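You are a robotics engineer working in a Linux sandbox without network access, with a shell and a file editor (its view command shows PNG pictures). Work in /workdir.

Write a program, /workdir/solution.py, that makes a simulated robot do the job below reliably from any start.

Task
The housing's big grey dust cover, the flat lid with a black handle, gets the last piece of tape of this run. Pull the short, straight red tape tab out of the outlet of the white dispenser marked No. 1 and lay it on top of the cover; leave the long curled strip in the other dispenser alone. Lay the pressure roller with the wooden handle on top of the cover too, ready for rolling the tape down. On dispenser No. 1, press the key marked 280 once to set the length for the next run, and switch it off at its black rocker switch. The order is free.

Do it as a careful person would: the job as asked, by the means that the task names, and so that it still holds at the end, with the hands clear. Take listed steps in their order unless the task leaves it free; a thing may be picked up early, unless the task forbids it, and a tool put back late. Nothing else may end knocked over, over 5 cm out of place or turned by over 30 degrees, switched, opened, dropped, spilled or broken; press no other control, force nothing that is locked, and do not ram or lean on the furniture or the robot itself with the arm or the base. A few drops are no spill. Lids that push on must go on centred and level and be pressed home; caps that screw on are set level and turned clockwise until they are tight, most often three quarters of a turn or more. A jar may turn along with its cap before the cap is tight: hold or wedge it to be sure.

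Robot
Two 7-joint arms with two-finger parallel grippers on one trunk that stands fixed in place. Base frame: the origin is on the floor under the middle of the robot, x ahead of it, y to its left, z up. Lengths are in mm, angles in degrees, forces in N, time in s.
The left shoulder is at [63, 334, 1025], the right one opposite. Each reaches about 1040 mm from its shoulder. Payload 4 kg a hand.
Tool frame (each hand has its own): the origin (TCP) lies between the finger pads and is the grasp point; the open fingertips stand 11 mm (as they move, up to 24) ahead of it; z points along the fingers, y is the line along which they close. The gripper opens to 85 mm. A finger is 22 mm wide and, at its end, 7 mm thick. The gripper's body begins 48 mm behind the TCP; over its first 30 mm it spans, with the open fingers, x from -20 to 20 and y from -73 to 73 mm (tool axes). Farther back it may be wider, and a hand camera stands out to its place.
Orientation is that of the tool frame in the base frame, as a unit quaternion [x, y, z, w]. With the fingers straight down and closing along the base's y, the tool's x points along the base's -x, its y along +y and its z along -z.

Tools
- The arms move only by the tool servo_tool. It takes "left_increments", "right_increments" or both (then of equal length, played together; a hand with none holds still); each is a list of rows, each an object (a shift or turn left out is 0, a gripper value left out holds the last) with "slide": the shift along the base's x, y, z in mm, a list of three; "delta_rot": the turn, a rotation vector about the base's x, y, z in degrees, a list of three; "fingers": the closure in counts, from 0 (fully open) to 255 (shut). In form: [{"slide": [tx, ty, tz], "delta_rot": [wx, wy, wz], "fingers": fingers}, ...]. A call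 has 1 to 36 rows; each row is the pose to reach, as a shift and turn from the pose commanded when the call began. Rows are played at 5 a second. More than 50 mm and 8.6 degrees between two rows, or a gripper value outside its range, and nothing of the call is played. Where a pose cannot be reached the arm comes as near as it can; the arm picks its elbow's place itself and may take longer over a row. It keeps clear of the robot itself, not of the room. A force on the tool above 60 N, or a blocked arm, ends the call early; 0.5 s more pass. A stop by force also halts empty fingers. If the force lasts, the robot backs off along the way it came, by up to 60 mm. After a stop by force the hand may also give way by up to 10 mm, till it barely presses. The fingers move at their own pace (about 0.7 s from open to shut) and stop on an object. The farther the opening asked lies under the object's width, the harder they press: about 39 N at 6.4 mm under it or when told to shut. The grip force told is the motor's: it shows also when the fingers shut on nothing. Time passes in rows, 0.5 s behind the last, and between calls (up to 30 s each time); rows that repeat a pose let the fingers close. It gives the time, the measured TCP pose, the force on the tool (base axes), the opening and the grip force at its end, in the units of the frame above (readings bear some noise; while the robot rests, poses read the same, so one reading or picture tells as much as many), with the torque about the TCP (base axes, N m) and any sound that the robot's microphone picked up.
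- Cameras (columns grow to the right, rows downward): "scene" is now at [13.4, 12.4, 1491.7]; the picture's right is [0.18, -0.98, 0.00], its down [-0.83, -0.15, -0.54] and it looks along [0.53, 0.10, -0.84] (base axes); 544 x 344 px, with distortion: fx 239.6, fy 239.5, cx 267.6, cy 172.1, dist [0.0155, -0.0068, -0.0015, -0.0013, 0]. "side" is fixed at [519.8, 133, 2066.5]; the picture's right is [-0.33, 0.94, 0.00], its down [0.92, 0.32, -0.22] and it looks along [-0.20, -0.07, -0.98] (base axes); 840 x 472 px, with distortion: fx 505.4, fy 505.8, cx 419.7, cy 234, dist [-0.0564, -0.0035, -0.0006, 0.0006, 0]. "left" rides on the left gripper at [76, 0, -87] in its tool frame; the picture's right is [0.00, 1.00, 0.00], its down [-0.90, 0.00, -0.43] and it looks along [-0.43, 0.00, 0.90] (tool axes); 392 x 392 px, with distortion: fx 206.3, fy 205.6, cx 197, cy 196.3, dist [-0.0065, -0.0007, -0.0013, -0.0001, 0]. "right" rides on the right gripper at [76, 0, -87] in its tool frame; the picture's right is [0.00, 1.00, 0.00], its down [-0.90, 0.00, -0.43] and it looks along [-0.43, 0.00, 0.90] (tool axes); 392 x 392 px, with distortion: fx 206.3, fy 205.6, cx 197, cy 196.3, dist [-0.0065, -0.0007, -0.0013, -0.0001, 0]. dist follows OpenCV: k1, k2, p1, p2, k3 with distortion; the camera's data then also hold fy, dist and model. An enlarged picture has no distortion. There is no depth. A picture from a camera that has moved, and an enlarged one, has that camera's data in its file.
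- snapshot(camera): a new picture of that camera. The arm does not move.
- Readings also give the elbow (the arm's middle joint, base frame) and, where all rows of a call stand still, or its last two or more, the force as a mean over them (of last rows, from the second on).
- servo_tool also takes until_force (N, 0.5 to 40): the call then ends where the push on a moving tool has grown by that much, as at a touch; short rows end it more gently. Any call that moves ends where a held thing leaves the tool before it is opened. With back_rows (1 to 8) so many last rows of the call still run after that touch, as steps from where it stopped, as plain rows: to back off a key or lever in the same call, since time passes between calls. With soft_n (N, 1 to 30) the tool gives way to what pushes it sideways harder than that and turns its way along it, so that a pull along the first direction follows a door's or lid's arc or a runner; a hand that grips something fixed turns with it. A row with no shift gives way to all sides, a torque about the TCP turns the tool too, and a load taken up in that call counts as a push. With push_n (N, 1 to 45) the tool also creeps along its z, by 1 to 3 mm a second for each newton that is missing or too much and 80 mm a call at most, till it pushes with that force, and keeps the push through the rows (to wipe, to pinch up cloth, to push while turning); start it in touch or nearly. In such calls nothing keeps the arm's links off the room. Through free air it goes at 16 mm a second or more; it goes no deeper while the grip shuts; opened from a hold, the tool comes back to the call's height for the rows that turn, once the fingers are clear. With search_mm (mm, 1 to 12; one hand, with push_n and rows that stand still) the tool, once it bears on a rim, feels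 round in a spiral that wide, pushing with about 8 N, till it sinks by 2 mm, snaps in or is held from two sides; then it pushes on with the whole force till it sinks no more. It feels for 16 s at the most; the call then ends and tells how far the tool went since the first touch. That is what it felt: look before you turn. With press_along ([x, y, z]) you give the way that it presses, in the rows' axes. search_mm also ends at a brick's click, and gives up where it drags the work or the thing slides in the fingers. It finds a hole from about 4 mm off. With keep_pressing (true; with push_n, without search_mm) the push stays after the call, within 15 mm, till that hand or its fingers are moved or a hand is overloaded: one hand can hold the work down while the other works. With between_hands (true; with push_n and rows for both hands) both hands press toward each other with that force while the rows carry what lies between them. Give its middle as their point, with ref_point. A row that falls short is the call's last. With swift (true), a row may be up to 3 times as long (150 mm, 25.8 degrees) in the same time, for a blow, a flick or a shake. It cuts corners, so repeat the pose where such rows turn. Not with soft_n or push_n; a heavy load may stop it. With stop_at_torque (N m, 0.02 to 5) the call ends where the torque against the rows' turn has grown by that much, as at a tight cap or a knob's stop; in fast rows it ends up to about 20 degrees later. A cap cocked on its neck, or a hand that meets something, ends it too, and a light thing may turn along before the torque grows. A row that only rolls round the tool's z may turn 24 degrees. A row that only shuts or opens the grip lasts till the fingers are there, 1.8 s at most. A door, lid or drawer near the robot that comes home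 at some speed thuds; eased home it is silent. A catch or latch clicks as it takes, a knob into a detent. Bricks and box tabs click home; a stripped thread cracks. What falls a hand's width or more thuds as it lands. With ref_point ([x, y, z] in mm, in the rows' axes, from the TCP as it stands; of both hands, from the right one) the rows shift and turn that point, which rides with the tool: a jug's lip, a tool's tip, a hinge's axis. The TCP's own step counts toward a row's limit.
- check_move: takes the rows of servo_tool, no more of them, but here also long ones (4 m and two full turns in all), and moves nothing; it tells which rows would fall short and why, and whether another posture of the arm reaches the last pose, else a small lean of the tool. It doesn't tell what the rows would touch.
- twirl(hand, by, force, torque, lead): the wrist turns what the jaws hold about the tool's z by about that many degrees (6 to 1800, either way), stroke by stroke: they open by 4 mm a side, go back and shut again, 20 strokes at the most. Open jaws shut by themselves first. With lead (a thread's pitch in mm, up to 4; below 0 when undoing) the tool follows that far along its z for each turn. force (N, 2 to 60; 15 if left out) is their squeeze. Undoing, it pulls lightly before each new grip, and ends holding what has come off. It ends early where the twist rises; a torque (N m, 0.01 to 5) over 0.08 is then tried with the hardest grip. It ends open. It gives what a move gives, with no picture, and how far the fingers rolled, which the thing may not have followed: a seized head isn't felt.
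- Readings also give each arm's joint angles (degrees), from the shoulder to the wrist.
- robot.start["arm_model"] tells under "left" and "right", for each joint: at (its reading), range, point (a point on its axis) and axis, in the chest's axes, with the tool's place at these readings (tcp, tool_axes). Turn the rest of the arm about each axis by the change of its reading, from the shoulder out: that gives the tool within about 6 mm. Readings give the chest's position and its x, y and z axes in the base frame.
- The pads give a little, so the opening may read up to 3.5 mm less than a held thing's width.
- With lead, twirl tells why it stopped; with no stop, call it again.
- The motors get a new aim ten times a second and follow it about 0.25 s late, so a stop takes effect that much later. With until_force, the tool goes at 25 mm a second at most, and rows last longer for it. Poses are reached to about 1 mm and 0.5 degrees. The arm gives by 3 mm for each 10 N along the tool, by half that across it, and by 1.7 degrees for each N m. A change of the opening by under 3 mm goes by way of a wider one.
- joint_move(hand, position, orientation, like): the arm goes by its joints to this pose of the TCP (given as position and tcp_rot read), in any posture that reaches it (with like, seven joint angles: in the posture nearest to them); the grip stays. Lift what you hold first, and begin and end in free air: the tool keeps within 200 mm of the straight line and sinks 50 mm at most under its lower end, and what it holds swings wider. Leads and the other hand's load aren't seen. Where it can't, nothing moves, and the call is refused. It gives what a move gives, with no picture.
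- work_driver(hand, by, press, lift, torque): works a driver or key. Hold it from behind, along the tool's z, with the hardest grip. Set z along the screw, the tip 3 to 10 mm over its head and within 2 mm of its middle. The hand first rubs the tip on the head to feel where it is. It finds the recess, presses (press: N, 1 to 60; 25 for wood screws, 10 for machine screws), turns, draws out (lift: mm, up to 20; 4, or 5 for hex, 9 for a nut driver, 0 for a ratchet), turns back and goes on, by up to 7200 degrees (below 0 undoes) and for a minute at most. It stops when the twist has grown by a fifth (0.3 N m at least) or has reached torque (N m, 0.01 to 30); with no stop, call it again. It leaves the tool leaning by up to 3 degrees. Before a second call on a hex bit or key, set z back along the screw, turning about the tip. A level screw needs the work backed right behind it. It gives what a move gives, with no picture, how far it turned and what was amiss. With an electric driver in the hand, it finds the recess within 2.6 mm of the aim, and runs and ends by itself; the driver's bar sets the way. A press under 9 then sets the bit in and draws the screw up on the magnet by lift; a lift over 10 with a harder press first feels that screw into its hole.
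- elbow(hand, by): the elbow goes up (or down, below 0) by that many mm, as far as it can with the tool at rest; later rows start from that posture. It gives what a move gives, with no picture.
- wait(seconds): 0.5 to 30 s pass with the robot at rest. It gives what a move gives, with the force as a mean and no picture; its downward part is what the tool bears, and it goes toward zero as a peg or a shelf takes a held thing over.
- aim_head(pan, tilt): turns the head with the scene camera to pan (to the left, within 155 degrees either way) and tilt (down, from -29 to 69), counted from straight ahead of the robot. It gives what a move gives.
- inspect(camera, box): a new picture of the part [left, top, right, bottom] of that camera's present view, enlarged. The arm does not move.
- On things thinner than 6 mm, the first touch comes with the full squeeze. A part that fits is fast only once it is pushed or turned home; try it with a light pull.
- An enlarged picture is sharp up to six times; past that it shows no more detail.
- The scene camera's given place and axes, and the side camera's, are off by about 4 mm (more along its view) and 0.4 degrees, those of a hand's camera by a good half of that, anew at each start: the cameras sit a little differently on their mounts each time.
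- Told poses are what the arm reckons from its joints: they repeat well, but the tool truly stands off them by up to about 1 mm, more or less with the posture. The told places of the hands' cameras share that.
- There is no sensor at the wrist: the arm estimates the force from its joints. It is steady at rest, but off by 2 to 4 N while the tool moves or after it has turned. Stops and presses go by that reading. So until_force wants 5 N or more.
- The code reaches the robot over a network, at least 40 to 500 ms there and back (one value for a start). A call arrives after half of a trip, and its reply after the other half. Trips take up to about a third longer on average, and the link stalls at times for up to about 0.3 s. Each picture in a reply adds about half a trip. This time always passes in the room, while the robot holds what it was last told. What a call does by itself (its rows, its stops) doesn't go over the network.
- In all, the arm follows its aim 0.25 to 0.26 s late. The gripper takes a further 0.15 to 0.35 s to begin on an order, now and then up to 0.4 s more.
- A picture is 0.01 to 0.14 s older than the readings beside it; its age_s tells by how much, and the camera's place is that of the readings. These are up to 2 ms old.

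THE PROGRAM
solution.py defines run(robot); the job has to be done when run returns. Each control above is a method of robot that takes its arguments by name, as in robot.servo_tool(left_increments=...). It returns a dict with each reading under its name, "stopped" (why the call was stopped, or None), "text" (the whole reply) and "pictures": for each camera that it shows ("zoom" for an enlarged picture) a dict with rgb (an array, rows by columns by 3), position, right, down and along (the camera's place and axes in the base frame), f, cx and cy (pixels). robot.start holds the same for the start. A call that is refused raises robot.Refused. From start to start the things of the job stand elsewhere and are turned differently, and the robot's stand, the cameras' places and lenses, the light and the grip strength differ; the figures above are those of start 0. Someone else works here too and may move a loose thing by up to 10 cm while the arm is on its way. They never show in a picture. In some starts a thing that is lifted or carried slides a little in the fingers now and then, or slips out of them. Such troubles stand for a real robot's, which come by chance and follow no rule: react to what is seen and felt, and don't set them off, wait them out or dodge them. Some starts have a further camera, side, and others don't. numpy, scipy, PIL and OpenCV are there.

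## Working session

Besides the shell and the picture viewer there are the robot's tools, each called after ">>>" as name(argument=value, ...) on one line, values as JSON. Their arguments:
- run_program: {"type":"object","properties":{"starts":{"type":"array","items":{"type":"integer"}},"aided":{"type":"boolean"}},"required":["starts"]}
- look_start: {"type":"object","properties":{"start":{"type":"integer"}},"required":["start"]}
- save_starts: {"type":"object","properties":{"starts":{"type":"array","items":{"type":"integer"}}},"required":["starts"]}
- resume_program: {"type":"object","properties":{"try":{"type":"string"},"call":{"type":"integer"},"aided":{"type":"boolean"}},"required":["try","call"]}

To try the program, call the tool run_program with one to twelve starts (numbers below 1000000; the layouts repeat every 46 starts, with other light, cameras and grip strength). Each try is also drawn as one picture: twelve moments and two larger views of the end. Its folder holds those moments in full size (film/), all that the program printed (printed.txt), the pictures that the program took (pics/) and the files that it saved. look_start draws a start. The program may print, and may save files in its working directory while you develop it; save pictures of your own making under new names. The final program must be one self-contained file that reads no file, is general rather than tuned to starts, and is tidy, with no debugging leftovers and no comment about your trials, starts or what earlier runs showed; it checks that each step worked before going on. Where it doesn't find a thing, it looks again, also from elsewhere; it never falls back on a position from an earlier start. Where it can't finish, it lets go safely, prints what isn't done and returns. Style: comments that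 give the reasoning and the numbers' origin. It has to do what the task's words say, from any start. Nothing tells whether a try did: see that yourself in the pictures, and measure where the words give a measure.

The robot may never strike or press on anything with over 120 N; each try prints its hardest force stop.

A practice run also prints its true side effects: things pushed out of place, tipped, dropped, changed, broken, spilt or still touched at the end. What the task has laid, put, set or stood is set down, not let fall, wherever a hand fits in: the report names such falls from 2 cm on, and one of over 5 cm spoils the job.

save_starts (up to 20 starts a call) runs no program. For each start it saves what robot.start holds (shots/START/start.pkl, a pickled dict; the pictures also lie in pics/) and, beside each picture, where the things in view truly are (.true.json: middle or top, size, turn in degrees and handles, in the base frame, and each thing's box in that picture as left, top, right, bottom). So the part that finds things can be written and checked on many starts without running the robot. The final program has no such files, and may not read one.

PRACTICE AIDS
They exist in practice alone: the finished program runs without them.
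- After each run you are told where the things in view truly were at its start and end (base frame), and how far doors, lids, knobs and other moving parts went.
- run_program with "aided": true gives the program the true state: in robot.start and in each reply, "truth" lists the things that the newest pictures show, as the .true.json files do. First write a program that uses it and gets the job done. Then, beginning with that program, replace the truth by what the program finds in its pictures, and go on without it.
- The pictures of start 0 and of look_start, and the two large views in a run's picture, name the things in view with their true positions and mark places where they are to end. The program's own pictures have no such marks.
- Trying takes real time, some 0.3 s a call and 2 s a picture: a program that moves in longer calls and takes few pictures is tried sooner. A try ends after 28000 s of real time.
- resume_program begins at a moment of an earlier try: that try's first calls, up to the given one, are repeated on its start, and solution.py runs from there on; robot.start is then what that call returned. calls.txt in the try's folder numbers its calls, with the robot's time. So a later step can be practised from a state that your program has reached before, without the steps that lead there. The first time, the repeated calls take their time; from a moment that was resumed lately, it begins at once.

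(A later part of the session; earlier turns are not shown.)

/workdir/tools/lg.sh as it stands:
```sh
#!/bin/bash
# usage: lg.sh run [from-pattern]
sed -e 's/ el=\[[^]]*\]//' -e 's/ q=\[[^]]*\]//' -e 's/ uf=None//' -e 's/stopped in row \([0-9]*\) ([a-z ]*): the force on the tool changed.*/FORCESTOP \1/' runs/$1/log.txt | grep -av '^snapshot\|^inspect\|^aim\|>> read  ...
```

>>> run_program(starts=[17,18,19,46,47,59,60,62], aided=true)

```text
start 17: the program ran to its end; ended at 302 s after 176 calls; force stops 0; side effects: none; picture: runs/020_start17/film.png
truly, at the start (base frame, mm): tape tab middle [361.0, -209.0, 859.0], its own corners [[330.0, -203.0, 856.0], [333.0, -223.0, 856.0], [392.0, -215.0, 860.0], [389.0, -195.0, 860.0]], 100% lying open; dust cover middle [570.0, 350.0, 806.0], turned -90.0 degrees; pressure roller middle [476.0, -61.0, 793.0], turned -179.0 degrees; first dispenser short length key middle [475.0, -252.0, 936.0], slid to -0.0 (shut 0.0, open 2.0); first dispenser power switch middle [412.0, -261.0, 939.0], turned to 7.0 degrees (shut -7.0, open 7.0); first dispenser roller knob middle [408.0, -203.0, 946.0], turned to 70.0 degrees (shut -70.0, open 70.0); first dispenser feed key middle [437.0, -257.0, 936.0], slid to -0.0 (shut 0.0, open 2.0); first dispenser tab length key middle [456.0, -255.0, 936.0], slid to -0.0 (shut 0.0, open 2.0); second dispenser roller knob middle [426.0, -343.0, 946.0], turned to 70.0 degrees (shut -70.0, open 70.0); first dispenser long length key middle [494.0, -250.0, 936.0], slid to -0.0 (shut 0.0, open 2.0); second dispenser power switch middle [430.0, -401.0, 939.0], turned to 7.0 degrees (shut -7.0, open 7.0); first dispenser mode switch middle [548.0, -243.0, 939.0], turned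 to -7.0 degrees (shut -7.0, open 7.0); second dispenser feed key middle [455.0, -397.0, 936.0], slid to -0.0 (shut 0.0, open 2.0); second dispenser tab length key middle [474.0, -395.0, 936.0], slid to -0.0 (shut 0.0, open 2.0); second dispenser short length key middle [493.0, -392.0, 936.0], slid to -0.0 (shut 0.0, open 2.0); second dispenser long length key middle [512.0, -390.0, 936.0], slid to -0.0 (shut 0.0, open 2.0)
truly, at the end (base frame, mm): tape tab middle [483.0, 235.0, 783.0], its own corners [[453.0, 246.0, 784.0], [453.0, 226.0, 783.0], [513.0, 225.0, 783.0], [512.0, 245.0, 783.0]], 94% lying open; dust cover middle [570.0, 350.0, 806.0], turned -90.0 degrees; pressure roller middle [475.0, -83.0, 793.0], turned 166.0 degrees; first dispenser short length key middle [475.0, -252.0, 936.0], slid to -0.0 (shut 0.0, open 2.0); first dispenser power switch middle [412.0, -261.0, 939.0], turned to -7.0 degrees (shut -7.0, open 7.0); second dispenser power switch middle [430.0, -401.0, 939.0], turned to 7.0 degrees (shut -7.0, open 7.0); second dispenser roller knob middle [426.0, -343.0, 946.0], turned to 70.0 degrees (shut -70.0, open 70.0); second dispenser feed key middle [455.0, -397.0, 936.0], slid to -0.0 (shut 0.0, open 2.0); second dispenser tab length key middle [474.0, -395.0, 936.0], slid to -0.0 (shut 0.0, open 2.0); second dispenser short length key middle [493.0, -392.0, 936.0], slid to -0.0 (shut 0.0, open 2.0); second dispenser long length key middle [512.0, -390.0, 936.0], slid to -0.0 (shut 0.0, open 2.0); first dispenser feed key middle [437.0, -257.0, 936.0], slid to -0.0 (shut 0.0, open 2.0); first dispenser tab length key middle [456.0, -255.0, 936.0], slid to -0.0 (shut 0.0, open 2.0); first dispenser roller knob middle [408.0, -203.0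, 946.0], turned to 70.0 degrees (shut -70.0, open 70.0); second dispenser mode switch middle [566.0, -383.0, 939.0], turned to -7.0 degrees (shut -7.0, open 7.0); first dispenser long length key middle [494.0, -250.0, 936.0], slid to -0.0 (shut 0.0, open 2.0)
truly, parts that move: first dispenser short length key slides from 0 (shut) to 2 (open) mm: -0 at the start, -0 to -0 on the way, -0 at the end; first dispenser power switch turns from -7 (shut) to 7 (open) degrees: 7 at the start, -7 to 7 on the way, -7 at the end; first dispenser roller knob turns from -70 (shut) to 70 (open) degrees: 70 at the start, 70 to 70 on the way, 70 at the end; first dispenser feed key slides from 0 (shut) to 2 (open) mm: -0 at the start, -0 to -0 on the way, -0 at the end; first dispenser tab length key slides from 0 (shut) to 2 (open) mm: -0 at the start, -0 to -0 on the way, -0 at the end; second dispenser roller knob turns from -70 (shut) to 70 (open) degrees: 70 at the start, 70 to 70 on the way, 70 at the end; first dispenser long length key slides from 0 (shut) to 2 (open) mm: -0 at the start, -0 to -0 on the way, -0 at the end; second dispenser power switch turns from -7 (shut) to 7 (open) degrees: 7 at the start, 7 to 7 on the way, 7 at the end
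While trying to lay the roller on the cover: the left hand didn't get there (stopped in row 12 (left hand): the force on the tool changed by as much as was asked; the commanded pose now lies on the row's line, as far along as the tool got).
While trying to lay the roller on the cover: the left hand didn't get there (stopped in row 21 (left hand): the force on the tool changed by as much as was asked; the commanded pose now lies on the row's line, as far along as the tool got).
While trying to lay the roller on the cover: the left hand didn't get there (stopped in row 21 (left hand): the force on the tool changed by as much as was asked; the commanded pose now lies on the row's line, as far along as the tool got).
While trying to lay the roller on the cover: the left hand didn't get there (stopped in row 21 (left hand): the force on the tool changed by as much as was asked; the commanded pose now lies on the row's line, as far along as the tool got).
While trying to lay the roller on the cover: the left hand didn't get there (stopped in row 20 (left hand): the force on the tool changed by as much as was asked; the commanded pose now lies on the row's line, as far along as the tool got).
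While trying to lay the roller on the cover: the left hand didn't get there (stopped in row 22 (left hand): the force on the tool changed by as much as was asked; the commanded pose now lies on the row's line, as far along as the tool got).
While trying to lay the roller on the cover: the left hand didn't get there (stopped in row 21 (left hand): the force on the tool changed by as much as was asked; the commanded pose now lies on the row's line, as far along as the tool got).
While trying to lay the roller on the cover: the left hand didn't get there (stopped in row 21 (left hand): the force on the tool changed by as much as was asked; the commanded pose now lies on the row's line, as far along as the tool got).
Not done: lay the roller on the cover.

start 18: the program ran to its end; ended at 230 s after 120 calls; force stops 0; side effects: none; picture: runs/020_start18/film.png
truly, at the start (base frame, mm): tape tab middle [361.0, -159.0, 859.0], its own corners [[330.0, -153.0, 856.0], [333.0, -173.0, 856.0], [392.0, -165.0, 860.0], [389.0, -145.0, 860.0]], 100% lying open; dust cover middle [587.0, 430.0, 806.0], turned -90.0 degrees; pressure roller middle [482.0, -5.0, 793.0], turned 0.0 degrees; first dispenser short length key middle [475.0, -202.0, 936.0], slid to -0.0 (shut 0.0, open 2.0); first dispenser power switch middle [412.0, -211.0, 939.0], turned to 7.0 degrees (shut -7.0, open 7.0); first dispenser roller knob middle [408.0, -153.0, 946.0], turned to 70.0 degrees (shut -70.0, open 70.0); first dispenser feed key middle [437.0, -207.0, 936.0], slid to -0.0 (shut 0.0, open 2.0); first dispenser tab length key middle [456.0, -205.0, 936.0], slid to -0.0 (shut 0.0, open 2.0); second dispenser roller knob middle [426.0, -293.0, 946.0], turned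 to 70.0 degrees (shut -70.0, open 70.0); first dispenser long length key middle [494.0, -200.0, 936.0], slid to -0.0 (shut 0.0, open 2.0); second dispenser power switch middle [430.0, -351.0, 939.0], turned to 7.0 degrees (shut -7.0, open 7.0); first dispenser mode switch middle [548.0, -193.0, 939.0], turned to -7.0 degrees (shut -7.0, open 7.0); second dispenser feed key middle [455.0, -347.0, 936.0], slid to -0.0 (shut 0.0, open 2.0); second dispenser tab length key middle [474.0, -345.0, 936.0], slid to -0.0 (shut 0.0, open 2.0); second dispenser short length key middle [493.0, -342.0, 936.0], slid to -0.0 (shut 0.0, open 2.0); second dispenser long length key middle [512.0, -340.0, 936.0], slid to -0.0 (shut 0.0, open 2.0)
truly, at the end (base frame, mm): tape tab middle [504.0, 318.0, 784.0], its own corners [[475.0, 329.0, 784.0], [474.0, 309.0, 783.0], [533.0, 307.0, 783.0], [534.0, 327.0, 784.0]], 100% lying open; dust cover middle [587.0, 430.0, 806.0], turned -90.0 degrees; pressure roller middle [577.0, 200.0, 796.0], turned 25.0 degrees; first dispenser short length key middle [475.0, -202.0, 936.0], slid to -0.0 (shut 0.0, open 2.0); first dispenser power switch middle [412.0, -211.0, 939.0], turned to -7.0 degrees (shut -7.0, open 7.0); second dispenser power switch middle [430.0, -351.0, 939.0], turned to 7.0 degrees (shut -7.0, open 7.0); second dispenser roller knob middle [426.0, -293.0, 946.0], turned to 70.0 degrees (shut -70.0, open 70.0); second dispenser feed key middle [455.0, -347.0, 936.0], slid to -0.0 (shut 0.0, open 2.0); second dispenser tab length key middle [474.0, -345.0, 936.0], slid to -0.0 (shut 0.0, open 2.0); second dispenser short length key middle [493.0, -342.0, 936.0], slid to -0.0 (shut 0.0, open 2.0); second dispenser long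 length key middle [512.0, -340.0, 936.0], slid to -0.0 (shut 0.0, open 2.0); first dispenser feed key middle [437.0, -207.0, 936.0], slid to -0.0 (shut 0.0, open 2.0); second dispenser mode switch middle [566.0, -333.0, 939.0], turned to -7.0 degrees (shut -7.0, open 7.0); first dispenser tab length key middle [456.0, -205.0, 936.0], slid to -0.0 (shut 0.0, open 2.0); first dispenser roller knob middle [408.0, -153.0, 946.0], turned to 70.0 degrees (shut -70.0, open 70.0); first dispenser long length key middle [494.0, -200.0, 936.0], slid to -0.0 (shut 0.0, open 2.0)
truly, parts that move: first dispenser short length key slides from 0 (shut) to 2 (open) mm: -0 at the start, -0 to -0 on the way, -0 at the end; first dispenser power switch turns from -7 (shut) to 7 (open) degrees: 7 at the start, -7 to 7 on the way, -7 at the end; first dispenser roller knob turns from -70 (shut) to 70 (open) degrees: 70 at the start, 70 to 70 on the way, 70 at the end; first dispenser feed key slides from 0 (shut) to 2 (open) mm: -0 at the start, -0 to -0 on the way, -0 at the end; first dispenser tab length key slides from 0 (shut) to 2 (open) mm: -0 at the start, -0 to -0 on the way, -0 at the end; second dispenser roller knob turns from -70 (shut) to 70 (open) degrees: 70 at the start, 70 to 70 on the way, 70 at the end; first dispenser long length key slides from 0 (shut) to 2 (open) mm: -0 at the start, -0 to -0 on the way, -0 at the end; second dispenser power switch turns from -7 (shut) to 7 (open) degrees: 7 at the start, 7 to 7 on the way, 7 at the end
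All done.

start 19: the program ran to its end; ended at 206 s after 119 calls; force stops 0; side effects: cover was pushed out of place; picture: runs/020_start19/film.png
truly, at the start (base frame, mm): tape tab middle [411.0, -209.0, 859.0], its own corners [[380.0, -203.0, 856.0], [383.0, -223.0, 856.0], [442.0, -215.0, 860.0], [439.0, -195.0, 860.0]], 100% lying open; dust cover middle [620.0, 350.0, 806.0], turned -90.0 degrees; pressure roller middle [521.0, -52.0, 793.0], turned 2.0 degrees; first dispenser short length key middle [525.0, -252.0, 936.0], slid to -0.0 (shut 0.0, open 2.0); first dispenser power switch middle [462.0, -261.0, 939.0], turned to 7.0 degrees (shut -7.0, open 7.0); first dispenser roller knob middle [458.0, -203.0, 946.0], turned to 70.0 degrees (shut -70.0, open 70.0); first dispenser feed key middle [487.0, -257.0, 936.0], slid to -0.0 (shut 0.0, open 2.0); first dispenser tab length key middle [506.0, -255.0, 936.0], slid to -0.0 (shut 0.0, open 2.0); second dispenser roller knob middle [476.0, -343.0, 946.0], turned to 70.0 degrees (shut -70.0, open 70.0); first dispenser long length key middle [544.0, -250.0, 936.0], slid to -0.0 (shut 0.0, open 2.0); second dispenser power switch middle [480.0, -401.0, 939.0], turned to 7.0 degrees (shut -7.0, open 7.0); first dispenser mode switch middle [598.0, -243.0, 939.0], turned to -7.0 degrees (shut -7.0, open 7.0); second dispenser feed key middle [505.0, -397.0, 936.0], slid to -0.0 (shut 0.0, open 2.0); second dispenser tab length key middle [524.0, -395.0, 936.0], slid to -0.0 (shut 0.0, open 2.0); second dispenser short length key middle [543.0, -392.0, 936.0], slid to -0.0 (shut 0.0, open 2.0); second dispenser long length key middle [562.0, -390.0, 936.0], slid to -0.0 (shut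 0.0, open 2.0)
truly, at the end (base frame, mm): tape tab middle [545.0, 345.0, 784.0], its own corners [[516.0, 354.0, 784.0], [517.0, 334.0, 784.0], [573.0, 336.0, 784.0], [574.0, 356.0, 784.0]], 100% lying open; dust cover middle [635.0, 467.0, 806.0], turned -87.0 degrees; pressure roller middle [624.0, 228.0, 796.0], turned 27.0 degrees; first dispenser short length key middle [525.0, -252.0, 936.0], slid to -0.0 (shut 0.0, open 2.0); first dispenser power switch middle [462.0, -261.0, 939.0], turned to -7.0 degrees (shut -7.0, open 7.0); second dispenser power switch middle [480.0, -401.0, 939.0], turned to 7.0 degrees (shut -7.0, open 7.0); second dispenser roller knob middle [476.0, -343.0, 946.0], turned to 70.0 degrees (shut -70.0, open 70.0); second dispenser feed key middle [505.0, -397.0, 936.0], slid to -0.0 (shut 0.0, open 2.0); second dispenser tab length key middle [524.0, -395.0, 936.0], slid to -0.0 (shut 0.0, open 2.0); second dispenser short length key middle [543.0, -392.0, 936.0], slid to -0.0 (shut 0.0, open 2.0); first dispenser feed key middle [487.0, -257.0, 936.0], slid to -0.0 (shut 0.0, open 2.0); second dispenser long length key middle [562.0, -390.0, 936.0], slid to -0.0 (shut 0.0, open 2.0); first dispenser roller knob middle [458.0, -203.0, 946.0], turned to 70.0 degrees (shut -70.0, open 70.0); first dispenser tab length key middle [506.0, -255.0, 936.0], slid to -0.0 (shut 0.0, open 2.0); first dispenser long length key middle [544.0, -250.0, 936.0], slid to -0.0 (shut 0.0, open 2.0); second dispenser mode switch middle [616.0, -383.0, 939.0], turned to -7.0 degrees (shut -7.0, open 7.0)
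truly, parts that move: first dispenser short length key slides from 0 (shut) to 2 (open) mm: -0 at the start, -0 to -0 on the way, -0 at the end; first dispenser power switch turns from -7 (shut) to 7 (open) degrees: 7 at the start, -7 to 7 on the way, -7 at the end; first dispenser roller knob turns from -70 (shut) to 70 (open) degrees: 70 at the start, 70 to 70 on the way, 70 at the end; first dispenser feed key slides from 0 (shut) to 2 (open) mm: -0 at the start, -0 to -0 on the way, -0 at the end; first dispenser tab length key slides from 0 (shut) to 2 (open) mm: -0 at the start, -0 to -0 on the way, -0 at the end; second dispenser roller knob turns from -70 (shut) to 70 (open) degrees: 70 at the start, 70 to 70 on the way, 70 at the end; first dispenser long length key slides from 0 (shut) to 2 (open) mm: -0 at the start, -0 to -0 on the way, -0 at the end; second dispenser power switch turns from -7 (shut) to 7 (open) degrees: 7 at the start, 7 to 7 on the way, 7 at the end
All done.

start 46: the program ran to its end; ended at 201 s after 114 calls; force stops 0; side effects: none; picture: runs/020_start46/film.png
truly, at the start (base frame, mm): tape tab middle [361.0, -259.0, 859.0], its own corners [[330.0, -253.0, 856.0], [333.0, -273.0, 856.0], [392.0, -265.0, 860.0], [389.0, -245.0, 860.0]], 100% lying open; dust cover middle [556.0, 357.0, 806.0], turned -87.0 degrees; pressure roller middle [482.0, -105.0, 793.0], turned 0.0 degrees; first dispenser short length key middle [475.0, -302.0, 936.0], slid to -0.0 (shut 0.0, open 2.0); first dispenser power switch middle [412.0, -311.0, 939.0], turned to 7.0 degrees (shut -7.0, open 7.0); first dispenser roller knob middle [408.0, -253.0, 946.0], turned to 70.0 degrees (shut -70.0, open 70.0); first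 dispenser feed key middle [437.0, -307.0, 936.0], slid to -0.0 (shut 0.0, open 2.0); first dispenser tab length key middle [456.0, -305.0, 936.0], slid to -0.0 (shut 0.0, open 2.0); first dispenser long length key middle [494.0, -300.0, 936.0], slid to -0.0 (shut 0.0, open 2.0); second dispenser roller knob middle [426.0, -393.0, 946.0], turned to 70.0 degrees (shut -70.0, open 70.0); first dispenser mode switch middle [548.0, -293.0, 939.0], turned to -7.0 degrees (shut -7.0, open 7.0); first dispenser reel hub middle [565.0, -238.0, 910.0], turned to 0.0 degrees (shut 0.0, open 360.0); second dispenser power switch middle [430.0, -451.0, 939.0], turned to 7.0 degrees (shut -7.0, open 7.0); first tape dispenser middle [483.0, -259.0, 857.0], turned -82.0 degrees; second dispenser feed key middle [455.0, -447.0, 936.0], slid to -0.0 (shut 0.0, open 2.0); second dispenser tab length key middle [474.0, -445.0, 936.0], slid to -0.0 (shut 0.0, open 2.0)
truly, at the end (base frame, mm): tape tab middle [471.0, 242.0, 783.0], its own corners [[442.0, 252.0, 783.0], [442.0, 232.0, 783.0], [497.0, 231.0, 783.0], [500.0, 251.0, 783.0]], 100% lying open; dust cover middle [556.0, 357.0, 806.0], turned -87.0 degrees; pressure roller middle [552.0, 124.0, 797.0], turned 26.0 degrees; first dispenser short length key middle [475.0, -302.0, 936.0], slid to -0.0 (shut 0.0, open 2.0); first dispenser power switch middle [412.0, -311.0, 939.0], turned to -7.0 degrees (shut -7.0, open 7.0); second dispenser roller knob middle [426.0, -393.0, 946.0], turned to 70.0 degrees (shut -70.0, open 70.0); second dispenser power switch middle [430.0, -451.0, 939.0], turned to 7.0 degrees (shut -7.0, open 7.0); second dispenser feed key middle [455.0, -447.0, 936.0], slid to -0.0 (shut 0.0, open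 2.0); second dispenser tab length key middle [474.0, -445.0, 936.0], slid to -0.0 (shut 0.0, open 2.0); first dispenser feed key middle [437.0, -307.0, 936.0], slid to -0.0 (shut 0.0, open 2.0); second dispenser short length key middle [493.0, -442.0, 936.0], slid to -0.0 (shut 0.0, open 2.0); first dispenser roller knob middle [408.0, -253.0, 946.0], turned to 70.0 degrees (shut -70.0, open 70.0); first dispenser tab length key middle [456.0, -305.0, 936.0], slid to -0.0 (shut 0.0, open 2.0); second dispenser long length key middle [512.0, -440.0, 936.0], slid to -0.0 (shut 0.0, open 2.0); first dispenser long length key middle [494.0, -300.0, 936.0], slid to -0.0 (shut 0.0, open 2.0); second dispenser mode switch middle [566.0, -433.0, 939.0], turned to -7.0 degrees (shut -7.0, open 7.0)
truly, parts that move: first dispenser short length key slides from 0 (shut) to 2 (open) mm: -0 at the start, -0 to -0 on the way, -0 at the end; first dispenser power switch turns from -7 (shut) to 7 (open) degrees: 7 at the start, -7 to 7 on the way, -7 at the end; first dispenser roller knob turns from -70 (shut) to 70 (open) degrees: 70 at the start, 70 to 70 on the way, 70 at the end; first dispenser feed key slides from 0 (shut) to 2 (open) mm: -0 at the start, -0 to -0 on the way, -0 at the end; first dispenser tab length key slides from 0 (shut) to 2 (open) mm: -0 at the start, -0 to -0 on the way, -0 at the end; first dispenser long length key slides from 0 (shut) to 2 (open) mm: -0 at the start, -0 to -0 on the way, -0 at the end; second dispenser roller knob turns from -70 (shut) to 70 (open) degrees: 70 at the start, 70 to 70 on the way, 70 at the end; first dispenser mode switch turns from -7 (shut) to 7 (open) degrees: -7 at the start, -7 to -7 on the way, -7 at the end
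All done.

start 47: the program ran to its end; ended at 227 s after 114 calls; force stops 0; side effects: none; picture: runs/020_start47/film.png
truly, at the start (base frame, mm): tape tab middle [361.0, -159.0, 859.0], its own corners [[330.0, -153.0, 856.0], [333.0, -173.0, 856.0], [392.0, -165.0, 860.0], [389.0, -145.0, 860.0]], 100% lying open; dust cover middle [570.0, 400.0, 806.0], turned -90.0 degrees; pressure roller middle [471.0, 6.0, 793.0], turned -176.0 degrees; first dispenser short length key middle [475.0, -202.0, 936.0], slid to -0.0 (shut 0.0, open 2.0); first dispenser power switch middle [412.0, -211.0, 939.0], turned to 7.0 degrees (shut -7.0, open 7.0); first dispenser roller knob middle [408.0, -153.0, 946.0], turned to 70.0 degrees (shut -70.0, open 70.0); first dispenser feed key middle [437.0, -207.0, 936.0], slid to -0.0 (shut 0.0, open 2.0); first dispenser tab length key middle [456.0, -205.0, 936.0], slid to -0.0 (shut 0.0, open 2.0); first dispenser long length key middle [494.0, -200.0, 936.0], slid to -0.0 (shut 0.0, open 2.0); second dispenser roller knob middle [426.0, -293.0, 946.0], turned to 70.0 degrees (shut -70.0, open 70.0); first dispenser mode switch middle [548.0, -193.0, 939.0], turned to -7.0 degrees (shut -7.0, open 7.0); first dispenser reel hub middle [565.0, -138.0, 910.0], turned to 0.0 degrees (shut 0.0, open 360.0); second dispenser power switch middle [430.0, -351.0, 939.0], turned to 7.0 degrees (shut -7.0, open 7.0); second dispenser feed key middle [455.0, -347.0, 936.0], slid to -0.0 (shut 0.0, open 2.0); second dispenser tab length key middle [474.0, -345.0, 936.0], slid to -0.0 (shut 0.0, open 2.0); second dispenser short length key middle [493.0, -342.0, 936.0], slid to -0.0 (shut 0.0, open 2.0)
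truly, at the end (base frame, mm): tape tab middle [484.0, 287.0, 783.0], its own corners [[454.0, 298.0, 783.0], [454.0, 278.0, 783.0], [513.0, 276.0, 783.0], [514.0, 296.0, 783.0]], 100% lying open; dust cover middle [570.0, 400.0, 806.0], turned -90.0 degrees; pressure roller middle [564.0, 171.0, 796.0], turned -155.0 degrees; first dispenser short length key middle [475.0, -202.0, 936.0], slid to -0.0 (shut 0.0, open 2.0); first dispenser power switch middle [412.0, -211.0, 939.0], turned to -7.0 degrees (shut -7.0, open 7.0); second dispenser power switch middle [430.0, -351.0, 939.0], turned to 7.0 degrees (shut -7.0, open 7.0); second dispenser roller knob middle [426.0, -293.0, 946.0], turned to 70.0 degrees (shut -70.0, open 70.0); second dispenser feed key middle [455.0, -347.0, 936.0], slid to -0.0 (shut 0.0, open 2.0); second dispenser tab length key middle [474.0, -345.0, 936.0], slid to -0.0 (shut 0.0, open 2.0); second dispenser short length key middle [493.0, -342.0, 936.0], slid to -0.0 (shut 0.0, open 2.0); second dispenser long length key middle [512.0, -340.0, 936.0], slid to -0.0 (shut 0.0, open 2.0); first dispenser feed key middle [437.0, -207.0, 936.0], slid to -0.0 (shut 0.0, open 2.0); second dispenser mode switch middle [566.0, -333.0, 939.0], turned to -7.0 degrees (shut -7.0, open 7.0); first dispenser tab length key middle [456.0, -205.0, 936.0], slid to -0.0 (shut 0.0, open 2.0); first dispenser roller knob middle [408.0, -153.0, 946.0], turned to 70.0 degrees (shut -70.0, open 70.0); first dispenser long length key middle [494.0, -200.0, 936.0], slid to -0.0 (shut 0.0, open 2.0)
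truly, parts that move: first dispenser short length key slides from 0 (shut) to 2 (open) mm: -0 at the start, -0 to -0 on the way, -0 at the end; first dispenser power switch turns from -7 (shut) to 7 (open) degrees: 7 at the start, -7 to 7 on the way, -7 at the end; first dispenser roller knob turns from -70 (shut) to 70 (open) degrees: 70 at the start, 70 to 70 on the way, 70 at the end; first dispenser feed key slides from 0 (shut) to 2 (open) mm: -0 at the start, -0 to -0 on the way, -0 at the end; first dispenser tab length key slides from 0 (shut) to 2 (open) mm: -0 at the start, -0 to -0 on the way, -0 at the end; first dispenser long length key slides from 0 (shut) to 2 (open) mm: -0 at the start, -0 to -0 on the way, -0 at the end; second dispenser roller knob turns from -70 (shut) to 70 (open) degrees: 70 at the start, 70 to 70 on the way, 70 at the end; first dispenser mode switch turns from -7 (shut) to 7 (open) degrees: -7 at the start, -7 to -7 on the way, -7 at the end
All done.

start 59: the program ran to its end; ended at 208 s after 114 calls; force stops 0; side effects: none; picture: runs/020_start59/film.png
truly, at the start (base frame, mm): tape tab middle [361.0, -159.0, 859.0], its own corners [[330.0, -153.0, 856.0], [333.0, -173.0, 856.0], [392.0, -165.0, 860.0], [389.0, -145.0, 860.0]], 100% lying open; dust cover middle [570.0, 400.0, 806.0], turned -90.0 degrees; pressure roller middle [448.0, -1.0, 789.0], turned 174.0 degrees; first dispenser short length key middle [475.0, -202.0, 936.0], slid to -0.0 (shut 0.0, open 2.0); first dispenser power switch middle [412.0, -211.0, 939.0], turned to 7.0 degrees (shut -7.0, open 7.0); first dispenser roller knob middle [408.0, -153.0, 946.0], turned to 70.0 degrees (shut -70.0, open 70.0);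 first dispenser feed key middle [437.0, -207.0, 936.0], slid to -0.0 (shut 0.0, open 2.0); second dispenser roller knob middle [426.0, -293.0, 946.0], turned to 70.0 degrees (shut -70.0, open 70.0); first dispenser tab length key middle [456.0, -205.0, 936.0], slid to -0.0 (shut 0.0, open 2.0); first dispenser long length key middle [494.0, -200.0, 936.0], slid to -0.0 (shut 0.0, open 2.0); second dispenser power switch middle [430.0, -351.0, 939.0], turned to 7.0 degrees (shut -7.0, open 7.0); first dispenser mode switch middle [548.0, -193.0, 939.0], turned to -7.0 degrees (shut -7.0, open 7.0); second dispenser feed key middle [455.0, -347.0, 936.0], slid to -0.0 (shut 0.0, open 2.0); second dispenser tab length key middle [474.0, -345.0, 936.0], slid to -0.0 (shut 0.0, open 2.0); second dispenser short length key middle [493.0, -342.0, 936.0], slid to -0.0 (shut 0.0, open 2.0); second dispenser long length key middle [512.0, -340.0, 936.0], slid to -0.0 (shut 0.0, open 2.0)
truly, at the end (base frame, mm): tape tab middle [485.0, 284.0, 783.0], its own corners [[456.0, 296.0, 783.0], [455.0, 276.0, 783.0], [514.0, 273.0, 783.0], [514.0, 293.0, 783.0]], 100% lying open; dust cover middle [570.0, 400.0, 806.0], turned -90.0 degrees; pressure roller middle [563.0, 170.0, 796.0], turned -156.0 degrees; first dispenser short length key middle [475.0, -202.0, 936.0], slid to -0.0 (shut 0.0, open 2.0); first dispenser power switch middle [412.0, -211.0, 939.0], turned to -7.0 degrees (shut -7.0, open 7.0); second dispenser power switch middle [430.0, -351.0, 939.0], turned to 7.0 degrees (shut -7.0, open 7.0); second dispenser roller knob middle [426.0, -293.0, 946.0], turned to 70.0 degrees (shut -70.0, open 70.0); second dispenser feed key middle [455.0, -347.0, 936.0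], slid to -0.0 (shut 0.0, open 2.0); second dispenser tab length key middle [474.0, -345.0, 936.0], slid to -0.0 (shut 0.0, open 2.0); second dispenser short length key middle [493.0, -342.0, 936.0], slid to -0.0 (shut 0.0, open 2.0); second dispenser long length key middle [512.0, -340.0, 936.0], slid to -0.0 (shut 0.0, open 2.0); first dispenser feed key middle [437.0, -207.0, 936.0], slid to -0.0 (shut 0.0, open 2.0); second dispenser mode switch middle [566.0, -333.0, 939.0], turned to -7.0 degrees (shut -7.0, open 7.0); first dispenser tab length key middle [456.0, -205.0, 936.0], slid to -0.0 (shut 0.0, open 2.0); first dispenser roller knob middle [408.0, -153.0, 946.0], turned to 70.0 degrees (shut -70.0, open 70.0); first dispenser long length key middle [494.0, -200.0, 936.0], slid to -0.0 (shut 0.0, open 2.0)
truly, parts that move: first dispenser short length key slides from 0 (shut) to 2 (open) mm: -0 at the start, -0 to -0 on the way, -0 at the end; first dispenser power switch turns from -7 (shut) to 7 (open) degrees: 7 at the start, -7 to 7 on the way, -7 at the end; first dispenser roller knob turns from -70 (shut) to 70 (open) degrees: 70 at the start, 70 to 70 on the way, 70 at the end; first dispenser feed key slides from 0 (shut) to 2 (open) mm: -0 at the start, -0 to -0 on the way, -0 at the end; second dispenser roller knob turns from -70 (shut) to 70 (open) degrees: 70 at the start, 70 to 70 on the way, 70 at the end; first dispenser tab length key slides from 0 (shut) to 2 (open) mm: -0 at the start, -0 to -0 on the way, -0 at the end; first dispenser long length key slides from 0 (shut) to 2 (open) mm: -0 at the start, -0 to -0 on the way, -0 at the end; second dispenser power switch turns from -7 (shut) to 7 (open) degrees: 7 at the start, 7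 to 7 on the way, 7 at the end
All done.

start 60: the program ran to its end; ended at 203 s after 114 calls; force stops 0; side effects: none; picture: runs/020_start60/film.png
truly, at the start (base frame, mm): tape tab middle [411.0, -209.0, 859.0], its own corners [[380.0, -203.0, 856.0], [383.0, -223.0, 856.0], [442.0, -215.0, 860.0], [439.0, -195.0, 860.0]], 100% lying open; dust cover middle [620.0, 350.0, 806.0], turned -90.0 degrees; pressure roller middle [500.0, -59.0, 789.0], turned 178.0 degrees; first dispenser short length key middle [525.0, -252.0, 936.0], slid to -0.0 (shut 0.0, open 2.0); first dispenser power switch middle [462.0, -261.0, 939.0], turned to 7.0 degrees (shut -7.0, open 7.0); first dispenser roller knob middle [458.0, -203.0, 946.0], turned to 70.0 degrees (shut -70.0, open 70.0); first dispenser feed key middle [487.0, -257.0, 936.0], slid to -0.0 (shut 0.0, open 2.0); first dispenser tab length key middle [506.0, -255.0, 936.0], slid to -0.0 (shut 0.0, open 2.0); second dispenser roller knob middle [476.0, -343.0, 946.0], turned to 70.0 degrees (shut -70.0, open 70.0); first dispenser long length key middle [544.0, -250.0, 936.0], slid to -0.0 (shut 0.0, open 2.0); second dispenser power switch middle [480.0, -401.0, 939.0], turned to 7.0 degrees (shut -7.0, open 7.0); second dispenser feed key middle [505.0, -397.0, 936.0], slid to -0.0 (shut 0.0, open 2.0); first dispenser mode switch middle [598.0, -243.0, 939.0], turned to -7.0 degrees (shut -7.0, open 7.0); second dispenser tab length key middle [524.0, -395.0, 936.0], slid to -0.0 (shut 0.0, open 2.0); second dispenser short length key middle [543.0, -392.0, 936.0], slid to -0.0 (shut 0.0, open 2.0); second dispenser long length key middle [562.0, -390.0, 936.0], slid to -0.0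 (shut 0.0, open 2.0)
truly, at the end (base frame, mm): tape tab middle [538.0, 244.0, 783.0], its own corners [[508.0, 255.0, 783.0], [508.0, 235.0, 783.0], [568.0, 234.0, 783.0], [568.0, 254.0, 783.0]], 100% lying open; dust cover middle [620.0, 350.0, 806.0], turned -90.0 degrees; pressure roller middle [621.0, 129.0, 796.0], turned -156.0 degrees; first dispenser short length key middle [525.0, -252.0, 936.0], slid to -0.0 (shut 0.0, open 2.0); first dispenser power switch middle [462.0, -261.0, 939.0], turned to -7.0 degrees (shut -7.0, open 7.0); second dispenser power switch middle [480.0, -401.0, 939.0], turned to 7.0 degrees (shut -7.0, open 7.0); second dispenser roller knob middle [476.0, -343.0, 946.0], turned to 70.0 degrees (shut -70.0, open 70.0); second dispenser feed key middle [505.0, -397.0, 936.0], slid to -0.0 (shut 0.0, open 2.0); second dispenser tab length key middle [524.0, -395.0, 936.0], slid to -0.0 (shut 0.0, open 2.0); second dispenser short length key middle [543.0, -392.0, 936.0], slid to -0.0 (shut 0.0, open 2.0); first dispenser feed key middle [487.0, -257.0, 936.0], slid to -0.0 (shut 0.0, open 2.0); second dispenser long length key middle [562.0, -390.0, 936.0], slid to -0.0 (shut 0.0, open 2.0); first dispenser roller knob middle [458.0, -203.0, 946.0], turned to 70.0 degrees (shut -70.0, open 70.0); first dispenser tab length key middle [506.0, -255.0, 936.0], slid to -0.0 (shut 0.0, open 2.0); first dispenser long length key middle [544.0, -250.0, 936.0], slid to -0.0 (shut 0.0, open 2.0); second dispenser mode switch middle [616.0, -383.0, 939.0], turned to -7.0 degrees (shut -7.0, open 7.0)
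truly, parts that move: first dispenser short length key slides from 0 (shut) to 2 (open) mm: -0 at the start, -0 to -0 on the way, -0 at the end; first dispenser power switch turns from -7 (shut) to 7 (open) degrees: 7 at the start, -7 to 7 on the way, -7 at the end; first dispenser roller knob turns from -70 (shut) to 70 (open) degrees: 70 at the start, 70 to 70 on the way, 70 at the end; first dispenser feed key slides from 0 (shut) to 2 (open) mm: -0 at the start, -0 to -0 on the way, -0 at the end; first dispenser tab length key slides from 0 (shut) to 2 (open) mm: -0 at the start, -0 to -0 on the way, -0 at the end; second dispenser roller knob turns from -70 (shut) to 70 (open) degrees: 70 at the start, 70 to 70 on the way, 70 at the end; first dispenser long length key slides from 0 (shut) to 2 (open) mm: -0 at the start, -0 to -0 on the way, -0 at the end; second dispenser power switch turns from -7 (shut) to 7 (open) degrees: 7 at the start, 7 to 7 on the way, 7 at the end
All done.

start 62: the program ran to its end; ended at 211 s after 115 calls; force stops 0; side effects: none; picture: runs/020_start62/film.png
truly, at the start (base frame, mm): tape tab middle [311.0, -259.0, 859.0], its own corners [[280.0, -253.0, 856.0], [283.0, -273.0, 856.0], [342.0, -265.0, 860.0], [339.0, -245.0, 860.0]], 100% lying open; dust cover middle [480.0, 341.0, 805.0], turned -83.0 degrees; pressure roller middle [395.0, -110.0, 789.0], turned -166.0 degrees; first dispenser short length key middle [425.0, -302.0, 936.0], slid to -0.0 (shut 0.0, open 2.0); first dispenser power switch middle [362.0, -311.0, 939.0], turned to 7.0 degrees (shut -7.0, open 7.0); first dispenser roller knob middle [358.0, -253.0, 946.0], turned to 70.0 degrees (shut -70.0, open 70.0);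 first dispenser tab length key middle [406.0, -305.0, 936.0], slid to -0.0 (shut 0.0, open 2.0); first dispenser feed key middle [387.0, -307.0, 936.0], slid to -0.0 (shut 0.0, open 2.0); first dispenser long length key middle [444.0, -300.0, 936.0], slid to -0.0 (shut 0.0, open 2.0); first dispenser mode switch middle [498.0, -293.0, 939.0], turned to -7.0 degrees (shut -7.0, open 7.0); second dispenser roller knob middle [376.0, -393.0, 946.0], turned to 70.0 degrees (shut -70.0, open 70.0); first dispenser reel hub middle [515.0, -238.0, 910.0], turned to 0.0 degrees (shut 0.0, open 360.0); second dispenser tab length key middle [424.0, -445.0, 936.0], slid to -0.0 (shut 0.0, open 2.0); second dispenser power switch middle [380.0, -451.0, 939.0], turned to 7.0 degrees (shut -7.0, open 7.0); second dispenser feed key middle [405.0, -447.0, 936.0], slid to -0.0 (shut 0.0, open 2.0); second dispenser short length key middle [443.0, -442.0, 936.0], slid to -0.0 (shut 0.0, open 2.0)
truly, at the end (base frame, mm): tape tab middle [405.0, 228.0, 783.0], its own corners [[375.0, 237.0, 783.0], [375.0, 217.0, 783.0], [434.0, 218.0, 783.0], [434.0, 238.0, 783.0]], 100% lying open; dust cover middle [480.0, 341.0, 805.0], turned -83.0 degrees; pressure roller middle [501.0, 119.0, 796.0], turned -149.0 degrees; first dispenser short length key middle [425.0, -302.0, 936.0], slid to -0.0 (shut 0.0, open 2.0); first dispenser power switch middle [362.0, -311.0, 939.0], turned to -7.0 degrees (shut -7.0, open 7.0); second dispenser roller knob middle [376.0, -393.0, 946.0], turned to 70.0 degrees (shut -70.0, open 70.0); second dispenser power switch middle [380.0, -451.0, 939.0], turned to 7.0 degrees (shut -7.0, open 7.0); second dispenser feed key middle [405.0, -447.0, 936.0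], slid to -0.0 (shut 0.0, open 2.0); second dispenser tab length key middle [424.0, -445.0, 936.0], slid to -0.0 (shut 0.0, open 2.0); second dispenser short length key middle [443.0, -442.0, 936.0], slid to -0.0 (shut 0.0, open 2.0); first dispenser feed key middle [387.0, -307.0, 936.0], slid to -0.0 (shut 0.0, open 2.0); second dispenser long length key middle [462.0, -440.0, 936.0], slid to -0.0 (shut 0.0, open 2.0); first dispenser tab length key middle [406.0, -305.0, 936.0], slid to -0.0 (shut 0.0, open 2.0); first dispenser roller knob middle [358.0, -253.0, 946.0], turned to 70.0 degrees (shut -70.0, open 70.0); first dispenser long length key middle [444.0, -300.0, 936.0], slid to -0.0 (shut 0.0, open 2.0); second dispenser mode switch middle [516.0, -433.0, 939.0], turned to -7.0 degrees (shut -7.0, open 7.0)
truly, parts that move: first dispenser short length key slides from 0 (shut) to 2 (open) mm: -0 at the start, -0 to -0 on the way, -0 at the end; first dispenser power switch turns from -7 (shut) to 7 (open) degrees: 7 at the start, -7 to 7 on the way, -7 at the end; first dispenser roller knob turns from -70 (shut) to 70 (open) degrees: 70 at the start, 70 to 70 on the way, 70 at the end; first dispenser tab length key slides from 0 (shut) to 2 (open) mm: -0 at the start, -0 to -0 on the way, -0 at the end; first dispenser feed key slides from 0 (shut) to 2 (open) mm: -0 at the start, -0 to -0 on the way, -0 at the end; first dispenser long length key slides from 0 (shut) to 2 (open) mm: -0 at the start, -0 to -0 on the way, -0 at the end; first dispenser mode switch turns from -7 (shut) to 7 (open) degrees: -7 at the start, -7 to -7 on the way, -7 at the end; second dispenser roller knob turns from -70 (shut) to 70 (open) degrees: 70 at the start, 70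 to 70 on the way, 70 at the end
All done.
```

```bash
cd /workdir && tools/lg.sh 020_start17 | sed -n '/find_roller/,$p' | cut -c1-125 | head -32; echo; tools/lg.sh 020_start19 | sed -n '/find_roller/,/find_tab_tip/p' | cut -c1-135 | head -50; grep -a "TRUE press" runs/020_start18/log.txt | head -3
```

```text
   >> find_roller -> P([516.2, -61.6, 791.9],-178.8)
t=72.0 servo left n=1 p=[330.0, 330.4, 1220.2] F=[0.0, -0.9, -0.5] gap=44.4 gf=0.1  
t=75.4 servo left n=14 p=[497.9, -62.6, 998.2] F=[-0.4, -0.4, 1.2] gap=44.4 gf=0.1  
   >> find_roller -> P([511.7, -60.2, 791.9],-178.9)
t=76.4 servo left n=1 p=[493.8, -60.4, 997.7] F=[-0.4, -0.6, 0.8] gap=44.4 gf=0.0  
t=81.5 servo left n=22 uf=12.0 p=[494.1, -60.4, 887.4] F=[0.8, 0.5, 1.1] gap=44.4 gf=0.1  
t=83.3 servo left n=6 uf=12.0 p=[493.9, -60.0, 858.5] F=[-1.3, -0.8, -1.0] gap=44.4 gf=0.1  
   TRUE pressure roller ([475.0, -84.0, 793.0], 166.0)
t=86.5 servo left n=13 uf=12.0 p=[493.5, -64.6, 826.3] F=[1.5, 2.0, 1.3] gap=44.4 gf=0.1 FORCESTOP 12
!! While trying to lay the roller on the cover: the left hand didn't get there (FORCESTOP 12
   TRUE pressure roller ([475.0, -83.0, 793.0], 166.0)
t=88.1 servo left n=5 p=[494.0, -63.9, 1048.8] F=[1.5, -0.6, -1.2] gap=44.4 gf=0.0  
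t=90.8 joint left n=0 p=[329.7, 330.0, 1219.5] F=[1.6, 0.0, -1.4] gap=44.4 gf=0.1  
   >> find_cover -> P([571.3, 346.8, 782.9],0.0)
   >> find_roller -> P([512.8, -95.1, 791.9],166.5)
t=94.3 servo left n=1 p=[329.8, 330.0, 1219.5] F=[2.1, 0.2, -1.3] gap=44.4 gf=0.1  
t=97.7 servo left n=14 p=[495.6, -91.3, 998.9] F=[0.1, -0.2, -0.3] gap=44.4 gf=0.0  
   >> find_roller -> P([508.1, -93.3, 791.9],166.0)
t=98.7 servo left n=1 p=[490.5, -88.7, 996.9] F=[-0.3, -1.2, 0.1] gap=44.4 gf=0.1  
t=103.4 servo left n=22 uf=12.0 p=[490.6, -89.3, 910.2] F=[0.4, 2.6, 0.5] gap=44.4 gf=0.1 FORCESTOP 21
!! While trying to lay the roller on the cover: the left hand didn't get there (FORCESTOP 21
t=104.8 servo left n=4 p=[490.5, -89.1, 1050.9] F=[-0.2, 1.3, -0.5] gap=44.4 gf=0.1  
t=107.8 joint left n=0 p=[329.8, 330.4, 1219.7] F=[2.3, 0.1, -0.1] gap=44.4 gf=0.0  
   >> find_cover -> P([571.3, 346.8, 782.9],0.0)
   >> find_roller -> P([512.8, -95.1, 791.9],166.8)
t=111.2 servo left n=1 p=[330.0, 330.2, 1219.6] F=[1.9, 1.0, -0.2] gap=44.4 gf=0.1  
t=114.6 servo left n=14 p=[495.5, -91.3, 998.7] F=[-0.5, 0.9, -0.1] gap=44.4 gf=0.0  
   >> find_roller -> P([508.1, -93.4, 791.9],166.0)
t=115.6 servo left n=1 p=[490.0, -88.8, 998.1] F=[0.4, 0.3, -1.3] gap=44.4 gf=0.1  
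t=120.4 servo left n=22 uf=12.0 p=[491.2, -88.5, 910.0] F=[-0.5, 1.1, 1.9] gap=44.0 gf=0.0 FORCESTOP 21
!! While trying to lay the roller on the cover: the left hand didn't get there (FORCESTOP 21
t=121.8 servo left n=4 p=[490.4, -88.8, 1049.9] F=[-0.7, 0.6, 0.4] gap=44.4 gf=0.1  

   >> find_roller -> None
   >> find_roller -> P([487.8, -59.9, 792.3],0.8)
t=74.1 servo left n=1 p=[330.0, 330.1, 1220.2] F=[-0.8, -0.1, -1.3] gap=44.5 gf=0.1  
t=77.6 servo left n=14 p=[505.7, -60.2, 998.9] F=[0.0, 0.0, -0.3] gap=44.5 gf=0.1  
   >> find_roller -> P([490.7, -56.3, 792.3],1.9)
t=78.6 servo left n=1 p=[508.5, -55.1, 997.9] F=[0.7, -0.2, -0.2] gap=44.5 gf=0.1  
t=83.6 servo left n=22 uf=12.0 p=[508.8, -55.7, 887.7] F=[-1.9, 2.0, 0.0] gap=44.5 gf=0.0  
t=85.4 servo left n=6 uf=12.0 p=[508.8, -55.7, 858.1] F=[0.1, -1.0, -0.6] gap=44.5 gf=0.0  
t=88.9 servo left n=13 uf=12.0 p=[508.6, -55.4, 808.3] F=[0.1, -0.1, -0.1] gap=44.5 gf=0.1  
   TRUE pressure roller ([521.0, -55.0, 794.0], 3.0)
t=90.3 servo left n=1 p=[508.5, -56.0, 808.7] F=[-0.1, 0.3, 0.5] gap=23.2 gf=18.9  
   TRUE pressure roller ([520.0, -56.0, 816.0], 2.0)
t=92.5 servo left n=8 uf=12.0 p=[508.6, -56.1, 837.1] F=[0.0, -0.1, -2.5] gap=23.2 gf=20.2  
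   TRUE dust cover ([635.0, 467.0, 806.0], -87.0)
   TRUE pressure roller ([593.0, 110.0, 816.0], 23.0)
t=95.4 servo left n=10 p=[585.2, 107.2, 836.4] F=[-1.2, -0.1, -0.8] gap=22.8 gf=19.7  
   TRUE pressure roller ([593.0, 109.0, 816.0], 23.0)
   TRUE pressure roller ([593.0, 110.0, 816.0], 23.0)
   >> find_cover -> P([628.4, 464.6, 783.3],3.5)
   >> moved_cover -> P([628.4, 464.6, 783.3],3.5)
   TRUE pressure roller ([623.0, 228.0, 816.0], 26.0)
t=99.0 servo left n=7 p=[614.9, 224.7, 836.5] F=[-0.4, -0.7, -0.6] gap=22.8 gf=19.4  
   TRUE pressure roller ([623.0, 227.0, 816.0], 26.0)
   >> moved_cover -> None
   TRUE pressure roller ([624.0, 228.0, 797.0], 27.0)
t=104.0 servo left n=16 uf=6 p=[614.9, 224.0, 812.8] F=[-0.3, -0.1, 0.1] gap=22.8 gf=19.6 FORCESTOP 16
   TRUE pressure roller ([624.0, 228.0, 796.0], 27.0)
t=105.2 servo left n=1 p=[614.9, 224.0, 812.7] F=[-0.8, 0.0, -0.2] gap=44.5 gf=0.1  
t=107.8 servo left n=6 p=[615.4, 224.8, 1049.4] F=[0.7, 0.2, 0.7] gap=44.5 gf=0.1  
t=110.5 joint left n=0 p=[329.2, 330.6, 1219.6] F=[1.0, -1.0, -1.0] gap=44.5 gf=0.1  
   >> find_cover -> P([628.5, 461.7, 783.3],2.5)
   >> find_roller -> P([593.7, 211.3, 792.3],26.5)
   >> find_cover -> P([628.5, 461.7, 783.3],2.5)
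t=117.6 servo right n=9 p=[453.2, -308.6, 1057.9] F=[1.0, -0.1, -0.9] gap=0.0 gf=16.2  
   >> fit_panel -> P([510.1, -253.6, 934.3],7.8)
   >> find_tab_tip -> P([382.4, -212.8, 860.3],7.8)
   >> find_roller -> P([594.1, 211.9, 792.3],26.1)
!! All done.
   TRUE pressure roller ([482.0, -5.0, 793.0], 0.0)
   TRUE pressure roller ([493.0, 28.0, 793.0], -23.0)
   TRUE pressure roller ([495.0, 33.0, 793.0], -27.0)
```

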